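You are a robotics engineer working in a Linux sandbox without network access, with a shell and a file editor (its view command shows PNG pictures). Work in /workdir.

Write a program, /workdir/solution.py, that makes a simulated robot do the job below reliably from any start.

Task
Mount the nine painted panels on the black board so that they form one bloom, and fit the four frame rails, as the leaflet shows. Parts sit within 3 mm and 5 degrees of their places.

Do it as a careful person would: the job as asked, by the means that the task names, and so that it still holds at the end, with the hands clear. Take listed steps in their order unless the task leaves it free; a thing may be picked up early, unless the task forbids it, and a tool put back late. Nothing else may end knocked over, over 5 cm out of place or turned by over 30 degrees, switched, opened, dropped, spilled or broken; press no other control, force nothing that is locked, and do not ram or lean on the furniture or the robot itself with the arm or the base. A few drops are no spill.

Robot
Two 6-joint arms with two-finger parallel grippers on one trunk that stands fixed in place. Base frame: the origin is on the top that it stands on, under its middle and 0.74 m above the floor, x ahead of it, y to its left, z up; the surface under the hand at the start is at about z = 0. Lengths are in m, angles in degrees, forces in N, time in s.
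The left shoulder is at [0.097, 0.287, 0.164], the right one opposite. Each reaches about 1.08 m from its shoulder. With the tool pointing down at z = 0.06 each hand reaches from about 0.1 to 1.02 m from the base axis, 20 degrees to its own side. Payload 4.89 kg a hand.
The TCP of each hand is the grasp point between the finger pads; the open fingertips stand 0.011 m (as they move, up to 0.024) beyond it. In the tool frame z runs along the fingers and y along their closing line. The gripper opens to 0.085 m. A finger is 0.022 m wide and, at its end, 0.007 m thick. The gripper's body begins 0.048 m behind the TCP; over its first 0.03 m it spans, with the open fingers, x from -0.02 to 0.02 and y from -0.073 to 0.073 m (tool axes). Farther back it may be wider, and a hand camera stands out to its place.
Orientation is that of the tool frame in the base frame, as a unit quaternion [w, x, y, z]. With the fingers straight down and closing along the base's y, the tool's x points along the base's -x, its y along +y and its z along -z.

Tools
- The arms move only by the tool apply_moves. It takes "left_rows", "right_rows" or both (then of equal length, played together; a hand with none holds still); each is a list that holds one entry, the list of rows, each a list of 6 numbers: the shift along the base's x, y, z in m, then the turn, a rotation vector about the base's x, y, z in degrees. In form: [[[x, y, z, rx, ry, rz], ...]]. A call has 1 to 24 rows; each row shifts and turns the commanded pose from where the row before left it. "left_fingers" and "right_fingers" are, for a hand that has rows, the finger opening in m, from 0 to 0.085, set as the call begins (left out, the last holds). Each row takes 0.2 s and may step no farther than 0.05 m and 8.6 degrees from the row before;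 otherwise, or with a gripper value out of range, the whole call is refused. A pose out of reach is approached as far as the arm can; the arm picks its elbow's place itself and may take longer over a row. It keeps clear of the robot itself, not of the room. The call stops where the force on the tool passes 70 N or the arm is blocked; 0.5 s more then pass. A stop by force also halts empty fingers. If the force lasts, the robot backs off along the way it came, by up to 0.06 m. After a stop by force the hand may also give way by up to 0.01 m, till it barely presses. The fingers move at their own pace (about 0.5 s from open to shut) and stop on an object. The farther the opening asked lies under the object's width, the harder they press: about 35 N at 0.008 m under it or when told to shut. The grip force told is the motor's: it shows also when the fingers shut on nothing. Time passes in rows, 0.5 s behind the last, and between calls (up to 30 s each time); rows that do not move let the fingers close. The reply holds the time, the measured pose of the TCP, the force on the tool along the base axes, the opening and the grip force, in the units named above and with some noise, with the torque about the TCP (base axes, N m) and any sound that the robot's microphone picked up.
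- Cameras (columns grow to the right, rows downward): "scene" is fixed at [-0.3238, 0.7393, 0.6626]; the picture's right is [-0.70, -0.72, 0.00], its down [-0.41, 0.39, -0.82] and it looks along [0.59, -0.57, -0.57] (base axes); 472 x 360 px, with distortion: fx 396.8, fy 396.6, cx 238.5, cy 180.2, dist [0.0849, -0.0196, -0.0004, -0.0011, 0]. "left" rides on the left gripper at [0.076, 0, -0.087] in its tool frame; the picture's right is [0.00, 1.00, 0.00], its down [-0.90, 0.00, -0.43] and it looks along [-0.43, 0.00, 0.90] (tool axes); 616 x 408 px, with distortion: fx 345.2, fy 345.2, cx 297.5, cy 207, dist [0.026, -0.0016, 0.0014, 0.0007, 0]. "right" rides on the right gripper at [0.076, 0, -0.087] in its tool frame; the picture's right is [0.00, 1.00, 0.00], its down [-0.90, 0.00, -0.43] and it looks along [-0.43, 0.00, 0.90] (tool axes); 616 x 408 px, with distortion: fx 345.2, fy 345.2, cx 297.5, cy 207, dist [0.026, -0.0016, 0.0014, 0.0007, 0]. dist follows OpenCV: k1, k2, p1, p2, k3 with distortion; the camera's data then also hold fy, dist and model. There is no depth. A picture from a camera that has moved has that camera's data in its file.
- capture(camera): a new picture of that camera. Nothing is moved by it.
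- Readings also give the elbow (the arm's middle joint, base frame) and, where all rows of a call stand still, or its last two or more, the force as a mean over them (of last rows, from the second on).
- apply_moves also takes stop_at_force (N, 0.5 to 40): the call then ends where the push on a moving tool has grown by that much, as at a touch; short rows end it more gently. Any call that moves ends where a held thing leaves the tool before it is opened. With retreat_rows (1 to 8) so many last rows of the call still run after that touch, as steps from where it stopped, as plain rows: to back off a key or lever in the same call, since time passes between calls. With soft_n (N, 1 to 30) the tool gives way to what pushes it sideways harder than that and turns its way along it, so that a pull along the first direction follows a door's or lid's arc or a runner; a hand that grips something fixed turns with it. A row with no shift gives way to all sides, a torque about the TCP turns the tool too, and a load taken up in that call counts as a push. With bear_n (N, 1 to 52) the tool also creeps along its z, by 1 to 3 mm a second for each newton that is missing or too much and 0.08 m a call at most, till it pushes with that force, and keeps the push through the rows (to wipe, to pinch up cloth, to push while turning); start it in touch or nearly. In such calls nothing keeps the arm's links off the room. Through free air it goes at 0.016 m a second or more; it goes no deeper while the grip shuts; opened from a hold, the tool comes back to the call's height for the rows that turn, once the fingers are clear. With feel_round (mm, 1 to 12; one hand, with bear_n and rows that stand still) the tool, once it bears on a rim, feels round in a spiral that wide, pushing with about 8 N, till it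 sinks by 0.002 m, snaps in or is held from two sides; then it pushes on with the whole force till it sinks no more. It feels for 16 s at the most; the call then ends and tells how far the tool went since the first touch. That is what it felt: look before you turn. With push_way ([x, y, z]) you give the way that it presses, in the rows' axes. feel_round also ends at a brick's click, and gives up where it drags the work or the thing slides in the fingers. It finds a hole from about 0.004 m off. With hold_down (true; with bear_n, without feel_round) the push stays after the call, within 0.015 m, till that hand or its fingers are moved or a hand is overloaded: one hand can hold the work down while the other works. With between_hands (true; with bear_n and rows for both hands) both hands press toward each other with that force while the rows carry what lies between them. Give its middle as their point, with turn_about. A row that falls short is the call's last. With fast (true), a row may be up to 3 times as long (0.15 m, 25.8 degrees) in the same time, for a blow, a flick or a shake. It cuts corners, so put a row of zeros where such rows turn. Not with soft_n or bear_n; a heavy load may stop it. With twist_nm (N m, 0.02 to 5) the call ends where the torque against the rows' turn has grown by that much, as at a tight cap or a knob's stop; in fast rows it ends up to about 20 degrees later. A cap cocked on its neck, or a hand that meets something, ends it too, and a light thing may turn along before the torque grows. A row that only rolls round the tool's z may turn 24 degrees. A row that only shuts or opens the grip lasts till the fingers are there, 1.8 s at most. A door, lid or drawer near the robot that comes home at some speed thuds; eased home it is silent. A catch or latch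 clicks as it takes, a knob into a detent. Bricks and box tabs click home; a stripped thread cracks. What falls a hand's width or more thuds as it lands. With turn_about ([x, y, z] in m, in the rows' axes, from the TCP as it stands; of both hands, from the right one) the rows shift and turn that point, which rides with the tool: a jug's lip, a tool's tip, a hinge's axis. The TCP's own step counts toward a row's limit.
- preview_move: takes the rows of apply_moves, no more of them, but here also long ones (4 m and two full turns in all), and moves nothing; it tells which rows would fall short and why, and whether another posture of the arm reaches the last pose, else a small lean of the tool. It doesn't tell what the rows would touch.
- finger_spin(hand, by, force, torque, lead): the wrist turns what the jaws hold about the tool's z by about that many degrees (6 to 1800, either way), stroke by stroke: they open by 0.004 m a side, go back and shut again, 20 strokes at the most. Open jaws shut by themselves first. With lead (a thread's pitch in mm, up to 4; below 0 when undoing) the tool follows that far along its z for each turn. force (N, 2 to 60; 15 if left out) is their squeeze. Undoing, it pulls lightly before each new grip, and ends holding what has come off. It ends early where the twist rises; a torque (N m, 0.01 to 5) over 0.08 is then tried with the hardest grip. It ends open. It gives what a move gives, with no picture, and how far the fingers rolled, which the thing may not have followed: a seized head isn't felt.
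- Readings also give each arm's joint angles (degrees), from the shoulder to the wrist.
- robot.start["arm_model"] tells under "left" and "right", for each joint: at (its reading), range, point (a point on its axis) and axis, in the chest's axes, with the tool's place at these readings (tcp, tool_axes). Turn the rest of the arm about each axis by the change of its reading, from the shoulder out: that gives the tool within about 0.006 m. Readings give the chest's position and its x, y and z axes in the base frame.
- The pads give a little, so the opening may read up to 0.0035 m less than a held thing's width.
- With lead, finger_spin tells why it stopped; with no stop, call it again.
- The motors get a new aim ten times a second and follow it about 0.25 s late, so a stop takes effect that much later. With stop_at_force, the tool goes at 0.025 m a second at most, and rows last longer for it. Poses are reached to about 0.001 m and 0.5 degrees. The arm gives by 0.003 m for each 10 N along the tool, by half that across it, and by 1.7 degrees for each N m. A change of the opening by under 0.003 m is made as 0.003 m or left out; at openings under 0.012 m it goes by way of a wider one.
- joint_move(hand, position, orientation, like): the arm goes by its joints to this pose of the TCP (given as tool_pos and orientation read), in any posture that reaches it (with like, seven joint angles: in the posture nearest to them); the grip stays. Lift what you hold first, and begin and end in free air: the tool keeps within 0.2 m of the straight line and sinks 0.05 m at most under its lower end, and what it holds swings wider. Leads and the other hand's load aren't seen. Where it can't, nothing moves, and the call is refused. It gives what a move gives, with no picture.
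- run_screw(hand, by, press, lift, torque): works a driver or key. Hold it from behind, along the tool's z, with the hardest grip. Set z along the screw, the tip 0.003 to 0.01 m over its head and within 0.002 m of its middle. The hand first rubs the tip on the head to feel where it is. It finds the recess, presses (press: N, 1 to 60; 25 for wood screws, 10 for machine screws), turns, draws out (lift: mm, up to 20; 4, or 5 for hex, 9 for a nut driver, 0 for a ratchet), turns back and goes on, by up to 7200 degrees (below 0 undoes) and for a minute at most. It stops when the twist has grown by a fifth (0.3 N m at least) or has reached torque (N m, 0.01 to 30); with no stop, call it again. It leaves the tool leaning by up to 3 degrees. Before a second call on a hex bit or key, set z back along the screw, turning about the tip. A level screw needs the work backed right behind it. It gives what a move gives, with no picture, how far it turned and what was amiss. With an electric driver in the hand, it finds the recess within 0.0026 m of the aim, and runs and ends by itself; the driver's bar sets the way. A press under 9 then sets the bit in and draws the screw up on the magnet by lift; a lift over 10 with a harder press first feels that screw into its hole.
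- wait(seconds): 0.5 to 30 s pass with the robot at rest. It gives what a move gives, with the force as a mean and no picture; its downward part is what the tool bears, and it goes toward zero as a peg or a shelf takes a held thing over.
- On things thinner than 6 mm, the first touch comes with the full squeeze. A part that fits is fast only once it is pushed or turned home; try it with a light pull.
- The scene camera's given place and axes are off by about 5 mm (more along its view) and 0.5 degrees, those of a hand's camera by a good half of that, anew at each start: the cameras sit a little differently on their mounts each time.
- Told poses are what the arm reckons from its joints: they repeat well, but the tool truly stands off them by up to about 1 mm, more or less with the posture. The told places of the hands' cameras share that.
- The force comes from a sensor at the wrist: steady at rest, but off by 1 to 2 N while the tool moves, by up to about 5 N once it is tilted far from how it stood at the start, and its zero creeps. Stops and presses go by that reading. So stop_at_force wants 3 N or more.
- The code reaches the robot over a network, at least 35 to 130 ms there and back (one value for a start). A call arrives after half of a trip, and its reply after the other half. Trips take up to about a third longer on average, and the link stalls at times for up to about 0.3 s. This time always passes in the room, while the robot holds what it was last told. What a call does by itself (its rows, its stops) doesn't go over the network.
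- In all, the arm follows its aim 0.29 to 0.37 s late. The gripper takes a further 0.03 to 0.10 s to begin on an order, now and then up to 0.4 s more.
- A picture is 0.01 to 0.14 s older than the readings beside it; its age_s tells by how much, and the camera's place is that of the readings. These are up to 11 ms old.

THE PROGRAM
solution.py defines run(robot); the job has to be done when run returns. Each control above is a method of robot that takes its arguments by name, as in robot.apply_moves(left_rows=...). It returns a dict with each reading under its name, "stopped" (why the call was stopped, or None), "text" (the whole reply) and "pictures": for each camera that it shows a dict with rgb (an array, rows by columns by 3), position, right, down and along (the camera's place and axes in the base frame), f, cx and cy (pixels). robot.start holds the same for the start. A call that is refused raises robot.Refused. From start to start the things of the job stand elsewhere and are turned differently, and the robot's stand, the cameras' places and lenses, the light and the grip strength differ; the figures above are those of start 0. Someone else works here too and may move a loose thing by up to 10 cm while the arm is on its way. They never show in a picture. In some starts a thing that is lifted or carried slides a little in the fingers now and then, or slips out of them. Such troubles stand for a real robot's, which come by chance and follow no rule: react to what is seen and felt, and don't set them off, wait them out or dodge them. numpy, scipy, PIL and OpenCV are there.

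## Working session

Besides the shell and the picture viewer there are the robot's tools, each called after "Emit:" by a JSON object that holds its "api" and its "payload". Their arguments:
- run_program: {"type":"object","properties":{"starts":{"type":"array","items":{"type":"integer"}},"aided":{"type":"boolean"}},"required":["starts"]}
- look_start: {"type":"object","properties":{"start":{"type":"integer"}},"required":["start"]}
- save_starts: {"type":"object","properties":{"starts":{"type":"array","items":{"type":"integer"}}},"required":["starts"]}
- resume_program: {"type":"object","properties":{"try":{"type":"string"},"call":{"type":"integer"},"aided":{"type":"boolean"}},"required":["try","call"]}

Start 0 reads:
time: 0.0
left_tool_pos: [0.6021, 0.4309, 0.3196]
left_orientation: [0.0, 0.0, 1.0, 0.0]
left_contact_force: [0.0, 0.0, 0.0]
left_ft_torque: [0.0, 0.0, 0.0]
left_width: 0.0852
left_grasp_force: 0.1
left_joint angles: [-15.5, 4.6, 0.0, 89.2, 93.9, 90.0, -15.5]
left_elbow: [0.095, 0.4218, 0.5881]
right_tool_pos: [0.559, -0.0454, 0.288]
right_orientation: [0.001, 0.001, 1.0, 0.001]
right_contact_force: [0.0, 0.0, 0.0]
right_ft_torque: [0.0, 0.0, 0.0]
right_width: 0.0852
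right_grasp_force: 0.1
right_joint angles: [24.5, 16.3, 0.0, 79.9, 96.3, 90.0, 24.6]
right_elbow: [0.1653, -0.364, 0.5721]
chest position: [0.0, -0.0003, 0.164]
chest axes: [[1.0, -0.0002, 0.0], [0.0002, 1.0, 0.0], [0.0, 0.0, 1.0]]
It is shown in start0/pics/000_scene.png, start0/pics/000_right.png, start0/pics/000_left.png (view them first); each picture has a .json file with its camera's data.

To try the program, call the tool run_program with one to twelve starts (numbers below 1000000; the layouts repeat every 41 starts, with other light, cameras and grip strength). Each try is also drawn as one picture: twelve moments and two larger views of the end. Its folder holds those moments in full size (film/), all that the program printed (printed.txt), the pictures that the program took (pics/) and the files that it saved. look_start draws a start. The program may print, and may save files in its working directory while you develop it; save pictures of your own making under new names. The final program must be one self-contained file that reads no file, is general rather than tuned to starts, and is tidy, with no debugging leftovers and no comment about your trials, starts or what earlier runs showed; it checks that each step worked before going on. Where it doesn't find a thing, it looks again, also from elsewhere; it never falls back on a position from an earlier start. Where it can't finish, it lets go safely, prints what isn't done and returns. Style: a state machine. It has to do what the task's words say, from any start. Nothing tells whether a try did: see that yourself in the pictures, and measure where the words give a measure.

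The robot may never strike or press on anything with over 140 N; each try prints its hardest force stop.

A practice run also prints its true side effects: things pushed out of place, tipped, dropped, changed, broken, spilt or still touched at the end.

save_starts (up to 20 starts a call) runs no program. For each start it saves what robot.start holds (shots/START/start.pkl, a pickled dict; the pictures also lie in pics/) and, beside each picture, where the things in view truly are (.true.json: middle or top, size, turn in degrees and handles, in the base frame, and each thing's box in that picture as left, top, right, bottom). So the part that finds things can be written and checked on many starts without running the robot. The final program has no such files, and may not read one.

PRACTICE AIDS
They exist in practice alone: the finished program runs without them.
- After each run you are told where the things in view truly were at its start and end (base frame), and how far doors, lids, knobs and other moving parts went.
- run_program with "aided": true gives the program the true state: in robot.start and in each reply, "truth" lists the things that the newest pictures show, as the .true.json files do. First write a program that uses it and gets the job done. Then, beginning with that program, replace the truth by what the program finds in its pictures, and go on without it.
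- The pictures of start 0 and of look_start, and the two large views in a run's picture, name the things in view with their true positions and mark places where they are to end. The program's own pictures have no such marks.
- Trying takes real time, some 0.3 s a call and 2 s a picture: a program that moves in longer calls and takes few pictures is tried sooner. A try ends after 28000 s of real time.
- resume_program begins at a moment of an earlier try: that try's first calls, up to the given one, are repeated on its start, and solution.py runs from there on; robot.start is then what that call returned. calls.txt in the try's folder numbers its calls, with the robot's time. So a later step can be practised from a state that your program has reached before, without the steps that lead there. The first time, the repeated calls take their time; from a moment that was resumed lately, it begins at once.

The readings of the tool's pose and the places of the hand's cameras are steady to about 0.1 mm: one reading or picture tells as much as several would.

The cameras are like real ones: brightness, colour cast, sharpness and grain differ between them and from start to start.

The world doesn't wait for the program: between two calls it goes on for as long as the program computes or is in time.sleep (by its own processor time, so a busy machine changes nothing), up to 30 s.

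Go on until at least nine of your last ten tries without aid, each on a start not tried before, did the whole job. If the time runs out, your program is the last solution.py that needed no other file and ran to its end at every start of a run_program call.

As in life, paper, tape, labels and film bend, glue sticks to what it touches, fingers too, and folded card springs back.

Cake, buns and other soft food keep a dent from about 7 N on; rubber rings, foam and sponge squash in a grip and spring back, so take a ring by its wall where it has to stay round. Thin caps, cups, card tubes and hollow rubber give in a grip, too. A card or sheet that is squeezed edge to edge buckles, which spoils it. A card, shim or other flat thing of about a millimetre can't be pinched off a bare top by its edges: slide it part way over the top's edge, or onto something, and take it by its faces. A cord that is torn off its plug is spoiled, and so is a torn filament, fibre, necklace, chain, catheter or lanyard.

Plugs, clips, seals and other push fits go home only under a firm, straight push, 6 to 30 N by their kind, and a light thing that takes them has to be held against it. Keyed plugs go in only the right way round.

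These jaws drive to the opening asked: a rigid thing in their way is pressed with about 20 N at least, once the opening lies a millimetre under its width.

```bash
cd /workdir; ls -laR . | head -50; nproc; free -g; python3 -c "import cv2, scipy, numpy; print(cv2.__version__, scipy.__version__, numpy.__version__)"; for f in start0/pics/*.json; do echo $f; cat $f; echo; done
```

```text
.:
total 16
drwxr-xr-x  4 agent agent 4096 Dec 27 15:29 .
drwxr-xr-x 22 root  root  4096 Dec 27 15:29 ..
drwxr-xr-x  2 agent agent 4096 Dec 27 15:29 pics
drwxr-xr-x  3 agent agent 4096 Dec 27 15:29 start0

./pics:
total 8
drwxr-xr-x 2 agent agent 4096 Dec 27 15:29 .
drwxr-xr-x 4 agent agent 4096 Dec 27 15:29 ..

./start0:
total 12
drwxr-xr-x 3 agent agent 4096 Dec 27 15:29 .
drwxr-xr-x 4 agent agent 4096 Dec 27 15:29 ..
drwxr-xr-x 2 agent agent 4096 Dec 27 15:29 pics

./start0/pics:
total 900
drwxr-xr-x 2 agent agent   4096 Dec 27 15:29 .
drwxr-xr-x 3 agent agent   4096 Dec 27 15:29 ..
-rw-r--r-- 1 agent agent    273 Jan  1  1970 000_left.json
-rw-r--r-- 1 agent agent 312693 Jan  1  1970 000_left.png
-rw-r--r-- 1 agent agent    272 Jan  1  1970 000_right.json
-rw-r--r-- 1 agent agent 347117 Jan  1  1970 000_right.png
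-rw-r--r-- 1 agent agent    278 Jan  1  1970 000_scene.json
-rw-r--r-- 1 agent agent 237419 Jan  1  1970 000_scene.png
2
               total        used        free      shared  buff/cache   available
Mem:               3           0           3           0           0           3
Swap:              0           0           0
4.12.0 1.16.1 2.3.5
start0/pics/000_left.json
{"position": [0.5245, 0.4295, 0.4067], "right": [-0.0002, 1.0, 0.0026], "down": [0.9021, -0.0009, 0.4314], "along": [0.4314, 0.0024, -0.9021], "f": 345.2, "cx": 297.5, "cy": 207.0, "fy": 345.2, "dist": [0.026, -0.0016, 0.0014, 0.0007, 0], "model": "radial", "age_s": 0.029}
start0/pics/000_right.json
{"position": [0.4813, -0.0461, 0.3754], "right": [0.0017, 1.0, 0.0034], "down": [0.9018, -0.003, 0.4322], "along": [0.4322, 0.0024, -0.9018], "f": 345.2, "cx": 297.5, "cy": 207.0, "fy": 345.2, "dist": [0.026, -0.0016, 0.0014, 0.0007, 0], "model": "radial", "age_s": 0.022}
start0/pics/000_scene.json
{"position": [-0.3238, 0.7393, 0.6626], "right": [-0.6951, -0.7189, 0.0], "down": [-0.4064, 0.393, -0.8249], "along": [0.593, -0.5734, -0.5653], "f": 396.8, "cx": 238.5, "cy": 180.2, "fy": 396.6, "dist": [0.0849, -0.0196, -0.0004, -0.0011, 0], "model": "radial", "age_s": 0.034}
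```

View /workdir/start0/pics/000_scene.png

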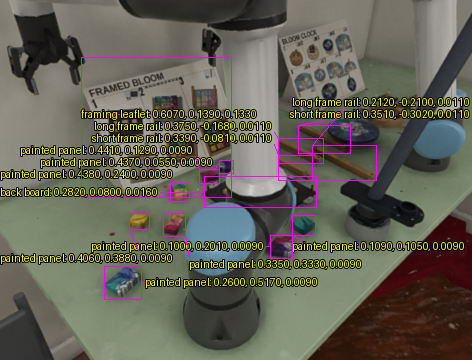

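View /workdir/start0/pics/000_right.png

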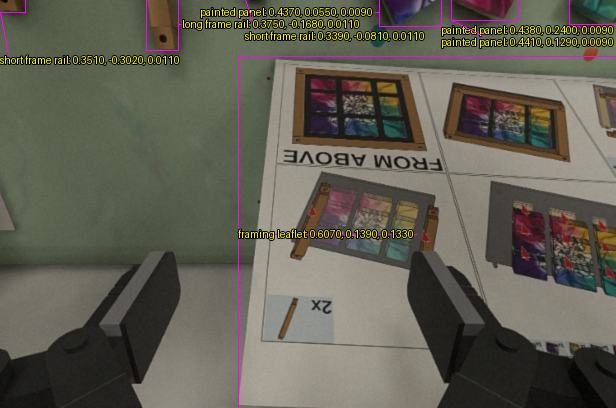

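View /workdir/start0/pics/000_left.png

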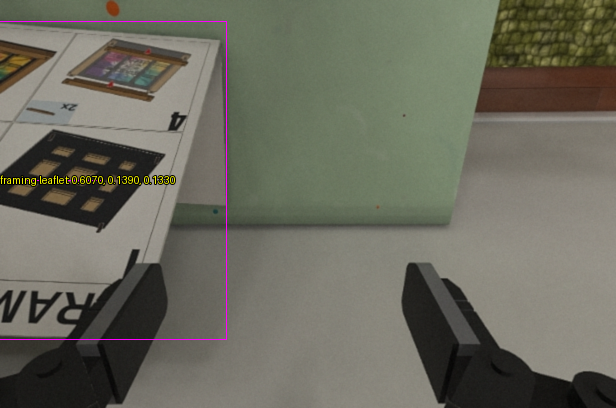

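Emit:
{"api": "save_starts", "payload": {"starts": [0,1,2,3,4,5,6,7,8,9,10,11,12,13,14,15,16,17,18,19]}}

```text
shots/0: start.pkl, pics/000_scene.true.json, pics/000_right.true.json, pics/000_left.true.json
shots/1: start.pkl, pics/000_scene.true.json, pics/000_right.true.json, pics/000_left.true.json
shots/2: start.pkl, pics/000_scene.true.json, pics/000_right.true.json, pics/000_left.true.json
shots/3: start.pkl, pics/000_scene.true.json, pics/000_right.true.json, pics/000_left.true.json
shots/4: start.pkl, pics/000_scene.true.json, pics/000_right.true.json, pics/000_left.true.json
shots/5: start.pkl, pics/000_scene.true.json, pics/000_right.true.json, pics/000_left.true.json
shots/6: start.pkl, pics/000_scene.true.json, pics/000_right.true.json, pics/000_left.true.json
shots/7: start.pkl, pics/000_scene.true.json, pics/000_right.true.json, pics/000_left.true.json
shots/8: start.pkl, pics/000_scene.true.json, pics/000_right.true.json, pics/000_left.true.json
shots/9: start.pkl, pics/000_scene.true.json, pics/000_right.true.json, pics/000_left.true.json
shots/10: start.pkl, pics/000_scene.true.json, pics/000_right.true.json, pics/000_left.true.json
shots/11: start.pkl, pics/000_scene.true.json, pics/000_right.true.json, pics/000_left.true.json
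shots/12: start.pkl, pics/000_scene.true.json, pics/000_right.true.json, pics/000_left.true.json
shots/13: start.pkl, pics/000_scene.true.json, pics/000_right.true.json, pics/000_left.true.json
shots/14: start.pkl, pics/000_scene.true.json, pics/000_right.true.json, pics/000_left.true.json
shots/15: start.pkl, pics/000_scene.true.json, pics/000_right.true.json, pics/000_left.true.json
shots/16: start.pkl, pics/000_scene.true.json, pics/000_right.true.json, pics/000_left.true.json
shots/17: start.pkl, pics/000_scene.true.json, pics/000_right.true.json, pics/000_left.true.json
shots/18: start.pkl, pics/000_scene.true.json, pics/000_right.true.json, pics/000_left.true.json
shots/19: start.pkl, pics/000_scene.true.json, pics/000_right.true.json, pics/000_left.true.json
```

Emit:
{"api": "look_start", "payload": {"start": 1}}

```text
time: 0.0
left_tool_pos: [0.4247, 0.439, 0.3261]
left_orientation: [0.0, 0.001, 1.0, 0.0]
left_contact_force: [0.0, 0.0, 0.0]
left_ft_torque: [0.0, 0.0, 0.0]
left_width: 0.0852
left_grasp_force: 0.0
left_joint angles: [-24.5, -21.0, 0.0, 109.9, 88.9, 90.0, -24.6]
left_elbow: [-0.0759, 0.3502, 0.5609]
right_tool_pos: [0.383, 0.0669, 0.2864]
right_orientation: [0.0, 0.001, 1.0, 0.001]
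right_contact_force: [0.0, 0.0, 0.0]
right_ft_torque: [0.0, 0.0, 0.0]
right_width: 0.0852
right_grasp_force: 0.1
right_joint angles: [43.2, 10.8, 0.0, 86.9, 97.9, 90.0, 43.2]
right_elbow: [0.113, -0.3599, 0.5809]
chest position: [0.0001, -0.0, 0.164]
chest axes: [[1.0, -0.0002, 0.0], [0.0002, 1.0, 0.0], [0.0, 0.0, 1.0]]
pictures: runs/002_start1/pics/000_scene.png, runs/002_start1/pics/000_right.png, runs/002_start1/pics/000_left.png
```

```bash
cd /workdir; ls shots/0 shots/0/pics; cat shots/0/pics/000_scene.true.json; echo; python3 -c "
import pickle,pprint
s=pickle.load(open('shots/0/start.pkl','rb'))
for k,v in s.items():
    if k=='pictures':
        for c,p in v.items():
            print(c,{a:(b if a!='rgb' else b.shape) for a,b in p.items()})
    else:
        print(k); pprint.pprint(v,width=200)
"
```

```text
shots/0:
pics
start.pkl

shots/0/pics:
000_left.json
000_left.png
000_left.true.json
000_right.json
000_right.png
000_right.true.json
000_scene.json
000_scene.png
000_scene.true.json
{"time_s": 0.0, "things": [{"name": "painted panel", "centre": [0.109, 0.105, 0.009], "size": [0.038, 0.043, 0.018], "yaw": -2.0, "tilt": 0, "foot_top_z": [0.0, 0.018], "box": [292, 215, 315, 235]}, {"name": "painted panel", "centre": [0.26, 0.517, 0.009], "size": [0.058, 0.043, 0.018], "yaw": -77.0, "tilt": 0, "foot_top_z": [0.0, 0.018], "box": [104, 266, 141, 299]}, {"name": "painted panel", "centre": [0.437, 0.055, 0.009], "size": [0.048, 0.043, 0.018], "yaw": -148.0, "tilt": 0, "foot_top_z": [0.0, 0.018], "box": [219, 160, 233, 173]}, {"name": "painted panel", "centre": [0.438, 0.24, 0.009], "size": [0.038, 0.054, 0.018], "yaw": -113.0, "tilt": 0, "foot_top_z": [0.0, 0.018], "box": [170, 183, 189, 201]}, {"name": "painted panel", "centre": [0.1, 0.201, 0.009], "size": [0.048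, 0.054, 0.018], "yaw": 38.0, "tilt": 0, "foot_top_z": [0.0, 0.018], "box": [270, 235, 292, 258]}, {"name": "painted panel", "centre": [0.406, 0.388, 0.009], "size": [0.038, 0.033, 0.018], "yaw": -149.0, "tilt": 0, "foot_top_z": [0.0, 0.018], "box": [129, 213, 149, 229]}, {"name": "painted panel", "centre": [0.335, 0.333, 0.009], "size": [0.058, 0.033, 0.018], "yaw": 120.0, "tilt": 0, "foot_top_z": [0.0, 0.018], "box": [163, 213, 185, 236]}, {"name": "painted panel", "centre": [0.441, 0.129, 0.009], "size": [0.048, 0.033, 0.018], "yaw": -111.0, "tilt": 0, "foot_top_z": [0.0, 0.018], "box": [199, 169, 219, 183]}, {"name": "short frame rail", "centre": [0.339, -0.081, 0.011], "size": [0.214, 0.018, 0.022], "yaw": -1.0, "tilt": 0, "foot_top_z": [0.0, 0.022], "box": [278, 155, 312, 180]}, {"name": "long frame rail", "centre": [0.375, -0.168, 0.011], "size": [0.228, 0.018, 0.022], "yaw": 0.0, "tilt": 0, "foot_top_z": [0.0, 0.022], "box": [278, 138, 323, 163]}, {"name": "short frame rail", "centre": [0.351, -0.302, 0.011], "size": [0.214, 0.018, 0.022], "yaw": -4.0, "tilt": 0, "foot_top_z": [0.0, 0.022], "box": [298, 125, 350, 153]}, {"name": "long frame rail", "centre": [0.212, -0.21, 0.011], "size": [0.228, 0.018, 0.022], "yaw": -5.0, "tilt": 0, "foot_top_z": [0.0, 0.022], "box": [312, 145, 376, 180]}, {"name": "framing leaflet", "centre": [0.607, 0.139, 0.133], "size": [0.42, 0.193, 0.265], "yaw": -94.0, "tilt": 0, "foot_top_z": [0.0, 0.265], "box": [81, 57, 231, 197]}, {"name": "back board", "centre": [0.282, 0.08, 0.016], "size": [0.228, 0.214, 0.031], "yaw": -90.0, "tilt": 0, "foot_top_z": [0.0, 0.031], "box": [204, 176, 316, 207]}]}
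stopped
None
text
('time: 0.0\n'
 'left_tool_pos: [0.6021, 0.4309, 0.3196]\n'
 'left_orientation: [0.0, 0.0, 1.0, 0.0]\n'
 'left_contact_force: [0.0, 0.0, 0.0]\n'
 'left_ft_torque: [0.0, 0.0, 0.0]\n'
 'left_width: 0.0852\n'
 'left_grasp_force: 0.1\n'
 'left_joint angles: [-15.5, 4.6, 0.0, 89.2, 93.9, 90.0, -15.5]\n'
 'left_elbow: [0.095, 0.4218, 0.5881]\n'
 'right_tool_pos: [0.559, -0.0454, 0.288]\n'
 'right_orientation: [0.001, 0.001, 1.0, 0.001]\n'
 'right_contact_force: [0.0, 0.0, 0.0]\n'
 'right_ft_torque: [0.0, 0.0, 0.0]\n'
 'right_width: 0.0852\n'
 'right_grasp_force: 0.1\n'
 'right_joint angles: [24.5, 16.3, 0.0, 79.9, 96.3, 90.0, 24.6]\n'
 'right_elbow: [0.1653, -0.364, 0.5721]\n'
 'chest position: [0.0, -0.0003, 0.164]\n'
 'chest axes: [[1.0, -0.0002, 0.0], [0.0002, 1.0, 0.0], [0.0, 0.0, 1.0]]')
time
0.0
left_tool_pos
[0.6021, 0.4309, 0.3196]
left_orientation
[0.0, 0.0, 1.0, 0.0]
left_contact_force
[0.0, 0.0, 0.0]
left_ft_torque
[0.0, 0.0, 0.0]
left_width
0.0852
left_grasp_force
0.1
left_joint angles
[-15.5, 4.6, 0.0, 89.2, 93.9, 90.0, -15.5]
left_elbow
[0.095, 0.4218, 0.5881]
right_tool_pos
[0.559, -0.0454, 0.288]
right_orientation
[0.001, 0.001, 1.0, 0.001]
right_contact_force
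[0.0, 0.0, 0.0]
right_ft_torque
[0.0, 0.0, 0.0]
right_width
0.0852
right_grasp_force
0.1
right_joint angles
[24.5, 16.3, 0.0, 79.9, 96.3, 90.0, 24.6]
right_elbow
[0.1653, -0.364, 0.5721]
chest position
[0.0, -0.0003, 0.164]
chest axes
[[1.0, -0.0002, 0.0], [0.0002, 1.0, 0.0], [0.0, 0.0, 1.0]]
scene {'position': array([-0.3238,  0.7393,  0.6626]), 'right': array([-0.6951, -0.7189,  0.    ]), 'down': array([-0.4064,  0.393 , -0.8249]), 'along': array([ 0.593 , -0.5734, -0.5653]), 'f': 396.8, 'cx': 238.5, 'cy': 180.2, 'fy': 396.6, 'dist': array([ 0.0849, -0.0196, -0.0004, -0.0011,  0.    ]), 'model': 'radial', 'age_s': 0.034, 'rgb': (360, 472, 3)}
right {'position': array([ 0.4813, -0.0461,  0.3754]), 'right': array([0.0017, 1.    , 0.0034]), 'down': array([ 0.9018, -0.003 ,  0.4322]), 'along': array([ 0.4322,  0.0024, -0.9018]), 'f': 345.2, 'cx': 297.5, 'cy': 207.0, 'fy': 345.2, 'dist': array([ 0.026 , -0.0016,  0.0014,  0.0007,  0.    ]), 'model': 'radial', 'age_s': 0.022, 'rgb': (408, 616, 3)}
left {'position': array([0.5245, 0.4295, 0.4067]), 'right': array([-2.0e-04,  1.0e+00,  2.6e-03]), 'down': array([ 9.021e-01, -9.000e-04,  4.314e-01]), 'along': array([ 0.4314,  0.0024, -0.9021]), 'f': 345.2, 'cx': 297.5, 'cy': 207.0, 'fy': 345.2, 'dist': array([ 0.026 , -0.0016,  0.0014,  0.0007,  0.    ]), 'model': 'radial', 'age_s': 0.029, 'rgb': (408, 616, 3)}
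arm_model
{'left': {'at': [-15.46, 4.57, 0.0, 89.24, 93.86, 90.0, -15.45],
          'axis': [[0.0, 0.0, -1.0], [-0.2665, 0.9638, 0.0], [0.0, 0.0, 0.0], [-0.2665, 0.9638, 0.0], [0.2665, -0.9638, 0.0], [0.9638, 0.2665, 0.0009], [-0.0008, -0.0003, 1.0]],
          'point': [[0.06, 0.42, 0.0], [0.0968, 0.287, 0.0], [0.0968, 0.287, 0.0], [0.0945, 0.4223, 0.4237], [0.4715, 0.5265, 0.3976], [0.5053, 0.4041, 0.3976], [0.6018, 0.4308, 0.2977]],
          'range': [[-170.0, 170.0], [-95.0, 112.0], [0.0, 0.0], [2.0, 164.0], [-66.0, 273.0], [-170.0, 170.0], [-175.0, 175.0]],
          'slides': [False, False, False, False, False, False, False],
          'tcp': [0.6019, 0.4309, 0.1557],
          'tool_axes': [[-1.0, -0.0001, -0.0008], [-0.0001, 1.0, 0.0003], [0.0008, 0.0003, -1.0]]},
 'right': {'at': [24.5, 16.29, 0.0, 79.9, 96.3, 89.97, 24.59],
           'axis': [[0.0, 0.0, 1.0], [-0.4147, 0.91, 0.0], [0.0, 0.0, 0.0], [-0.4147, 0.91, 0.0], [0.4147, -0.91, 0.0], [-0.91, -0.4147, -0.002], [0.0016, 0.0013, -1.0]],
           'point': [[0.06, -0.42, 0.0], [0.0028, -0.2944, 0.0], [0.0028, -0.2944, 0.0], [0.1655, -0.3642, 0.408], [0.5202, -0.2026, 0.3658], [0.4675, -0.087, 0.3658], [0.5587, -0.0454, 0.266]],
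           'range': [[-170.0, 170.0], [-95.0, 112.0], [0.0, 0.0], [2.0, 164.0], [-66.0, 273.0], [-170.0, 170.0], [-175.0, 175.0]],
           'slides': [False, False, False, False, False, False, False],
           'tcp': [0.5589, -0.0453, 0.1239],
           'tool_axes': [[-1.0, 0.0016, -0.0016], [0.0016, 1.0, 0.0013], [0.0016, 0.0013, -1.0]]}}
```

View /workdir/runs/002_start1/pics/000_scene.png

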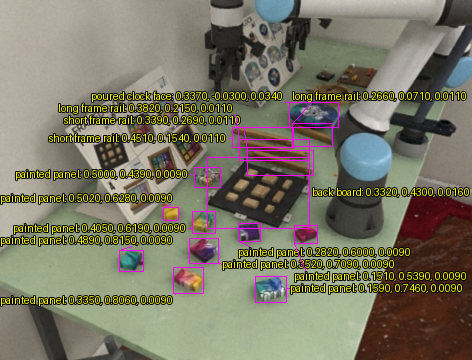

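View /workdir/runs/002_start1/pics/000_right.png

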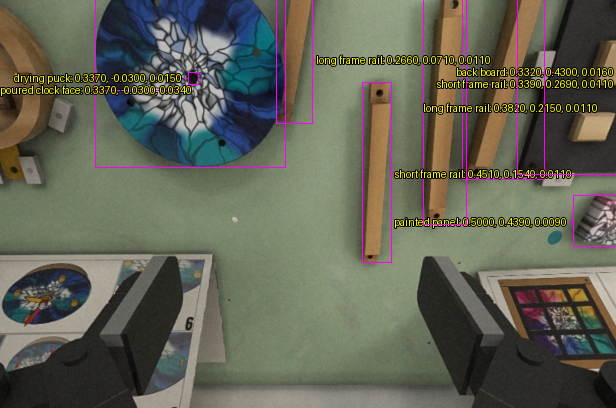

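```bash
cd /workdir; mkdir -p v tools; cat > tools/mont.py <<'E'
import sys, cv2, numpy as np
def mont(files, cols, scale=1.0, out='v/m.png', labels=True):
    ims=[]
    for f in files:
        im=cv2.imread(f) if isinstance(f,str) else f
        im=cv2.resize(im,None,fx=scale,fy=scale,interpolation=cv2.INTER_CUBIC if scale>1 else cv2.INTER_AREA)
        if labels and isinstance(f,str): cv2.putText(im,f[-34:],(3,12),0,0.4,(0,255,255),1)
        ims.append(im)
    h=max(i.shape[0] for i in ims); w=max(i.shape[1] for i in ims)
    rows=(len(ims)+cols-1)//cols
    M=np.zeros((rows*h,cols*w,3),np.uint8)
    for k,i in enumerate(ims):
        M[k//cols*h:k//cols*h+i.shape[0],k%cols*w:k%cols*w+i.shape[1]]=i
    cv2.imwrite(out,M)
if __name__=='__main__':
    mont(sys.argv[4:],int(sys.argv[2]),float(sys.argv[3]),sys.argv[1])
E
python3 tools/mont.py v/a.png 4 1 $(for i in 0 1 2 3 4 5 6 7 8 9 10 11; do echo shots/$i/pics/000_scene.png; done)
python3 - <<'E'
import json,glob
for s in range(20):
    seen={}
    for c in ['scene','left','right']:
        for t in json.load(open(f'shots/{s}/pics/000_{c}.true.json'))['things']:
            seen[(t['name'],tuple(t.get('centre',t.get('top',[]))))]=t
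    import pickle
    st=pickle.load(open(f'shots/{s}/start.pkl','rb'))
    print('start',s,st['left_tool_pos'],st['right_tool_pos'],st['pictures']['scene']['position'], st['arm_model']['left']['point'][0],st['arm_model']['right']['point'][0])
    for (n,c),t in sorted(seen.items()):
        if n in('painted panel',) or 'rail' in n: continue
        print('   ',n,c,t['size'],t['yaw'],[k for k in t if k not in ('name','centre','size','yaw','tilt','foot_top_z','box')])
E
```

```text
start 0 [0.6021, 0.4309, 0.3196] [0.559, -0.0454, 0.288] [-0.3238  0.7393  0.6626] [0.06, 0.42, 0.0] [0.06, -0.42, 0.0]
    back board (0.282, 0.08, 0.016) [0.228, 0.214, 0.031] -90.0 []
    framing leaflet (0.607, 0.139, 0.133) [0.42, 0.193, 0.265] -94.0 []
start 1 [0.4247, 0.439, 0.3261] [0.383, 0.0669, 0.2864] [-0.1027  1.4146  0.8398] [0.06, 0.42, 0.0] [0.06, -0.42, 0.0]
    back board (0.332, 0.43, 0.016) [0.228, 0.214, 0.031] -90.0 []
    drying puck (0.337, -0.03, 0.015) [0.08, 0.08, 0.03] -90.0 []
    poured clock face (0.337, -0.03, 0.034) [0.17, 0.17, 0.008] -70.0 []
start 2 [0.6352, 0.1443, 0.2514] [0.6343, -0.413, 0.309] [-0.5812 -1.1732  1.0855] [0.06, 0.42, 0.0] [0.06, -0.42, 0.0]
    clock leaflet (0.646, -0.75, 0.133) [0.42, 0.193, 0.265] -90.0 []
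    framing leaflet (0.66, -0.062, 0.133) [0.42, 0.193, 0.265] -84.0 []
    poured clock face (0.337, -0.53, 0.034) [0.17, 0.17, 0.008] -70.0 []
start 3 [0.5798, 0.5299, 0.2853] [0.4749, -0.003, 0.2815] [-0.5317  1.4027  1.0988] [0.06, 0.42, 0.0] [0.06, -0.42, 0.0]
    back board (0.332, 0.08, 0.016) [0.228, 0.214, 0.031] -90.0 []
    framing leaflet (0.653, 0.041, 0.133) [0.42, 0.193, 0.265] -91.0 []
start 4 [0.538, 0.1601, 0.2842] [0.4884, -0.276, 0.3266] [-0.0081  0.77    0.781 ] [0.06, 0.42, 0.0] [0.06, -0.42, 0.0]
    back board (0.332, 0.03, 0.016) [0.228, 0.214, 0.031] -90.0 []
    framing leaflet (0.617, 0.064, 0.133) [0.42, 0.193, 0.265] -90.0 []
    poured clock face (0.337, -0.43, 0.034) [0.17, 0.17, 0.008] -70.0 []
start 5 [0.5857, 0.4697, 0.2494] [0.5597, -0.0375, 0.2473] [-0.0128  1.2423  0.8169] [0.06, 0.42, 0.0] [0.06, -0.42, 0.0]
    back board (0.332, 0.03, 0.016) [0.228, 0.214, 0.031] -90.0 []
    framing leaflet (0.601, -0.099, 0.133) [0.42, 0.193, 0.265] -101.0 []
start 6 [0.5933, 0.5178, 0.2779] [0.5559, -0.0768, 0.321] [-0.019  -0.1074  1.1749] [0.06, 0.42, 0.0] [0.06, -0.42, 0.0]
    back board (0.332, 0.03, 0.016) [0.228, 0.214, 0.031] -90.0 []
    framing leaflet (0.628, 0.006, 0.133) [0.42, 0.193, 0.265] -88.0 []
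start 7 [0.5815, 0.5256, 0.2558] [0.5862, -0.1031, 0.2509] [ 0.114  -0.0182  1.0805] [0.06, 0.42, 0.0] [0.06, -0.42, 0.0]
    back board (0.332, 0.03, 0.016) [0.228, 0.214, 0.031] -90.0 []
    framing leaflet (0.649, 0.013, 0.133) [0.42, 0.193, 0.265] -88.0 []
start 8 [0.3508, 0.8934, 0.2824] [0.4739, 0.0207, 0.2852] [-0.2221  1.285   0.4255] [0.06, 0.42, 0.0] [0.06, -0.42, 0.0]
    clock case (0.357, -0.15, 0.021) [0.144, 0.184, 0.041] -90.0 []
    clock leaflet (0.646, -0.15, 0.133) [0.42, 0.193, 0.265] -90.0 []
    poured clock face (0.337, 0.07, 0.034) [0.17, 0.17, 0.008] -70.0 []
start 9 [0.5363, 0.1642, 0.3296] [0.5029, -0.2486, 0.2684] [ 0.1317 -0.7313  0.6917] [0.06, 0.42, 0.0] [0.06, -0.42, 0.0]
    drying puck (0.337, -0.43, 0.015) [0.08, 0.08, 0.03] -90.0 []
    framing leaflet (0.654, -0.003, 0.133) [0.42, 0.193, 0.265] -87.0 []
    poured clock face (0.337, -0.43, 0.034) [0.17, 0.17, 0.008] -70.0 []
start 10 [0.1443, 0.7823, 0.2721] [0.5609, -0.0103, 0.3159] [ 0.1693 -0.733   0.3307] [0.06, 0.42, 0.0] [0.06, -0.42, 0.0]
    back board (0.332, 0.13, 0.016) [0.228, 0.214, 0.031] -90.0 []
    framing leaflet (0.675, 0.207, 0.133) [0.42, 0.193, 0.265] -88.0 []
start 11 [0.6248, 0.2274, 0.304] [0.5191, -0.2122, 0.313] [-0.053  -0.2564  1.4305] [0.06, 0.42, 0.0] [0.06, -0.42, 0.0]
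    back board (0.332, -0.07, 0.016) [0.228, 0.214, 0.031] -90.0 []
    framing leaflet (0.675, -0.025, 0.133) [0.42, 0.193, 0.265] -91.0 []
start 12 [0.5188, 0.2127, 0.2636] [0.5742, -0.2231, 0.316] [0.0685 0.0428 1.1345] [0.06, 0.42, 0.0] [0.06, -0.42, 0.0]
    back board (0.332, -0.07, 0.016) [0.228, 0.214, 0.031] -90.0 []
    framing leaflet (0.654, -0.07, 0.133) [0.42, 0.193, 0.265] -95.0 []
start 13 [0.319, 0.7338, 0.2374] [0.5608, -0.0149, 0.2444] [-0.1464 -0.2271  0.9372] [0.06, 0.42, 0.0] [0.06, -0.42, 0.0]
    back board (0.332, 0.13, 0.016) [0.228, 0.214, 0.031] -90.0 []
    framing leaflet (0.668, 0.09, 0.133) [0.42, 0.193, 0.265] -91.0 []
    poured clock face (0.337, -0.33, 0.034) [0.17, 0.17, 0.008] -70.0 []
start 14 [0.5228, 0.2031, 0.2743] [0.5105, -0.2331, 0.3177] [ 2.0000e-04 -1.4570e-01  1.0729e+00] [0.06, 0.42, 0.0] [0.06, -0.42, 0.0]
    back board (0.332, 0.03, 0.016) [0.228, 0.214, 0.031] -90.0 []
    framing leaflet (0.657, 0.067, 0.133) [0.42, 0.193, 0.265] -90.0 []
    poured clock face (0.337, -0.43, 0.034) [0.17, 0.17, 0.008] -70.0 []
start 15 [0.4854, 0.4604, 0.2417] [0.5564, -0.0721, 0.2709] [-0.0294  0.8858  0.6438] [0.06, 0.42, 0.0] [0.06, -0.42, 0.0]
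    back board (0.332, 0.08, 0.016) [0.228, 0.214, 0.031] -90.0 []
    framing leaflet (0.669, 0.005, 0.133) [0.42, 0.193, 0.265] -94.0 []
    poured clock face (0.337, -0.38, 0.034) [0.17, 0.17, 0.008] -70.0 []
start 16 [0.5439, 0.459, 0.2707] [0.5531, -0.0959, 0.333] [-0.4078  0.919   0.94  ] [0.06, 0.42, 0.0] [0.06, -0.42, 0.0]
    back board (0.282, 0.03, 0.016) [0.228, 0.214, 0.031] -90.0 []
    framing leaflet (0.608, 0.135, 0.133) [0.42, 0.193, 0.265] -86.0 []
start 17 [0.2072, 0.9217, 0.3395] [0.4665, 0.0881, 0.3152] [0.054  0.4356 1.138 ] [0.06, 0.42, 0.0] [0.06, -0.42, 0.0]
    clock leaflet (0.646, -0.25, 0.133) [0.42, 0.193, 0.265] -90.0 []
    poured clock face (0.337, -0.03, 0.034) [0.17, 0.17, 0.008] -70.0 []
start 18 [0.6117, 0.2175, 0.3033] [0.5491, -0.2841, 0.2809] [ 0.1338 -0.7417  0.772 ] [0.06, 0.42, 0.0] [0.06, -0.42, 0.0]
    back board (0.332, -0.07, 0.016) [0.228, 0.214, 0.031] -90.0 []
    framing leaflet (0.664, -0.077, 0.133) [0.42, 0.193, 0.265] -91.0 []
    poured clock face (0.337, -0.53, 0.034) [0.17, 0.17, 0.008] -70.0 []
start 19 [0.561, 0.0183, 0.2458] [0.4608, -0.4973, 0.3228] [ 0.0506 -0.1005  1.156 ] [0.06, 0.42, 0.0] [0.06, -0.42, 0.0]
    back board (0.332, -0.07, 0.016) [0.228, 0.214, 0.031] -90.0 []
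    framing leaflet (0.634, -0.15, 0.133) [0.42, 0.193, 0.265] -91.0 []
    poured clock face (0.337, -0.53, 0.034) [0.17, 0.17, 0.008] -70.0 []
```

View /workdir/v/a.png

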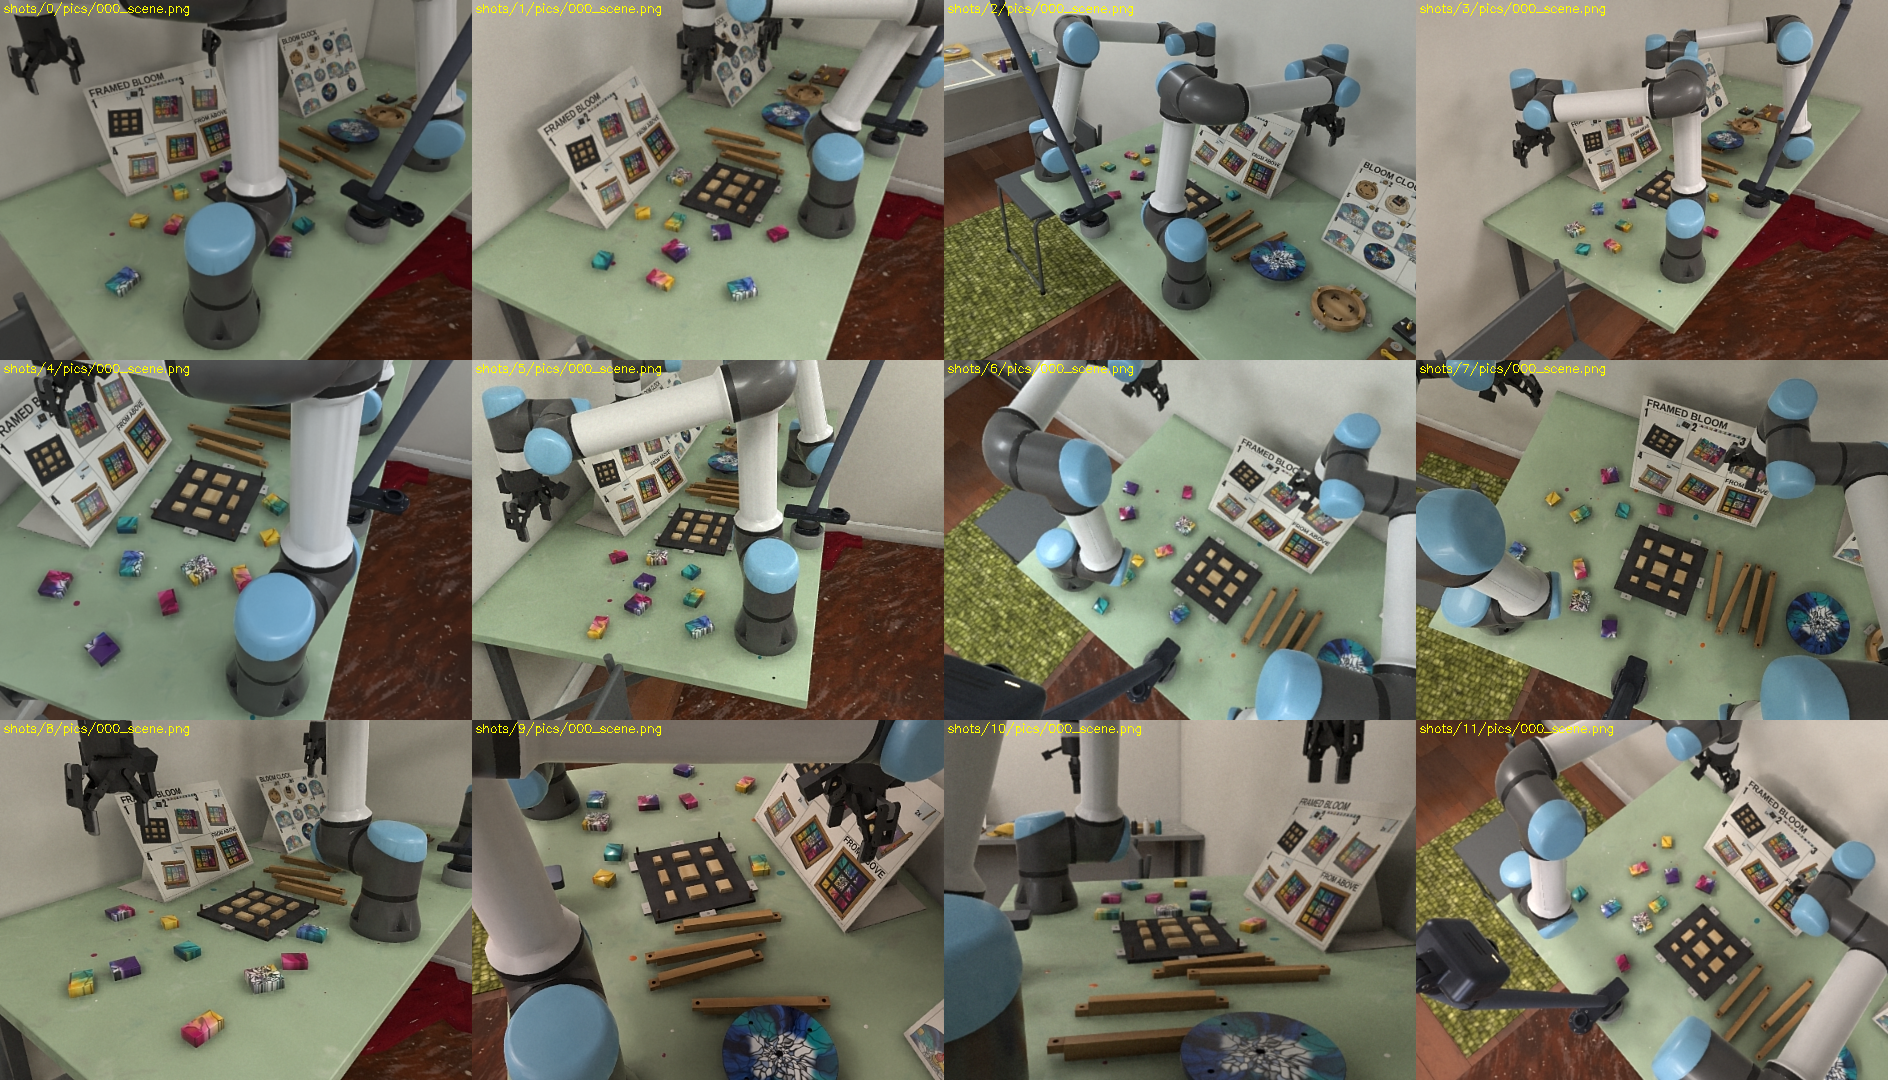

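Emit:
{"api": "save_starts", "payload": {"starts": [20,21,22,23,24,25,26,27,28,29,30,31,32,33,34,35,36,37,38,39]}}

```text
shots/20: start.pkl, pics/000_scene.true.json, pics/000_right.true.json, pics/000_left.true.json
shots/21: start.pkl, pics/000_scene.true.json, pics/000_right.true.json, pics/000_left.true.json
shots/22: start.pkl, pics/000_scene.true.json, pics/000_right.true.json, pics/000_left.true.json
shots/23: start.pkl, pics/000_scene.true.json, pics/000_right.true.json, pics/000_left.true.json
shots/24: start.pkl, pics/000_scene.true.json, pics/000_right.true.json, pics/000_left.true.json
shots/25: start.pkl, pics/000_scene.true.json, pics/000_right.true.json, pics/000_left.true.json
shots/26: start.pkl, pics/000_scene.true.json, pics/000_right.true.json, pics/000_left.true.json
shots/27: start.pkl, pics/000_scene.true.json, pics/000_right.true.json, pics/000_left.true.json
shots/28: start.pkl, pics/000_scene.true.json, pics/000_right.true.json, pics/000_left.true.json
shots/29: start.pkl, pics/000_scene.true.json, pics/000_right.true.json, pics/000_left.true.json
shots/30: start.pkl, pics/000_scene.true.json, pics/000_right.true.json, pics/000_left.true.json
shots/31: start.pkl, pics/000_scene.true.json, pics/000_right.true.json, pics/000_left.true.json
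shots/32: start.pkl, pics/000_scene.true.json, pics/000_right.true.json, pics/000_left.true.json
shots/33: start.pkl, pics/000_scene.true.json, pics/000_right.true.json, pics/000_left.true.json
shots/34: start.pkl, pics/000_scene.true.json, pics/000_right.true.json, pics/000_left.true.json
shots/35: start.pkl, pics/000_scene.true.json, pics/000_right.true.json, pics/000_left.true.json
shots/36: start.pkl, pics/000_scene.true.json, pics/000_right.true.json, pics/000_left.true.json
shots/37: start.pkl, pics/000_scene.true.json, pics/000_right.true.json, pics/000_left.true.json
shots/38: start.pkl, pics/000_scene.true.json, pics/000_right.true.json, pics/000_left.true.json
shots/39: start.pkl, pics/000_scene.true.json, pics/000_right.true.json, pics/000_left.true.json
```

Emit:
{"api": "save_starts", "payload": {"starts": [40,41,42,43,82]}}

```text
shots/40: start.pkl, pics/000_scene.true.json, pics/000_right.true.json, pics/000_left.true.json
shots/41: start.pkl, pics/000_scene.true.json, pics/000_right.true.json, pics/000_left.true.json
shots/42: start.pkl, pics/000_scene.true.json, pics/000_right.true.json, pics/000_left.true.json
shots/43: start.pkl, pics/000_scene.true.json, pics/000_right.true.json, pics/000_left.true.json
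shots/82: start.pkl, pics/000_scene.true.json, pics/000_right.true.json, pics/000_left.true.json
```

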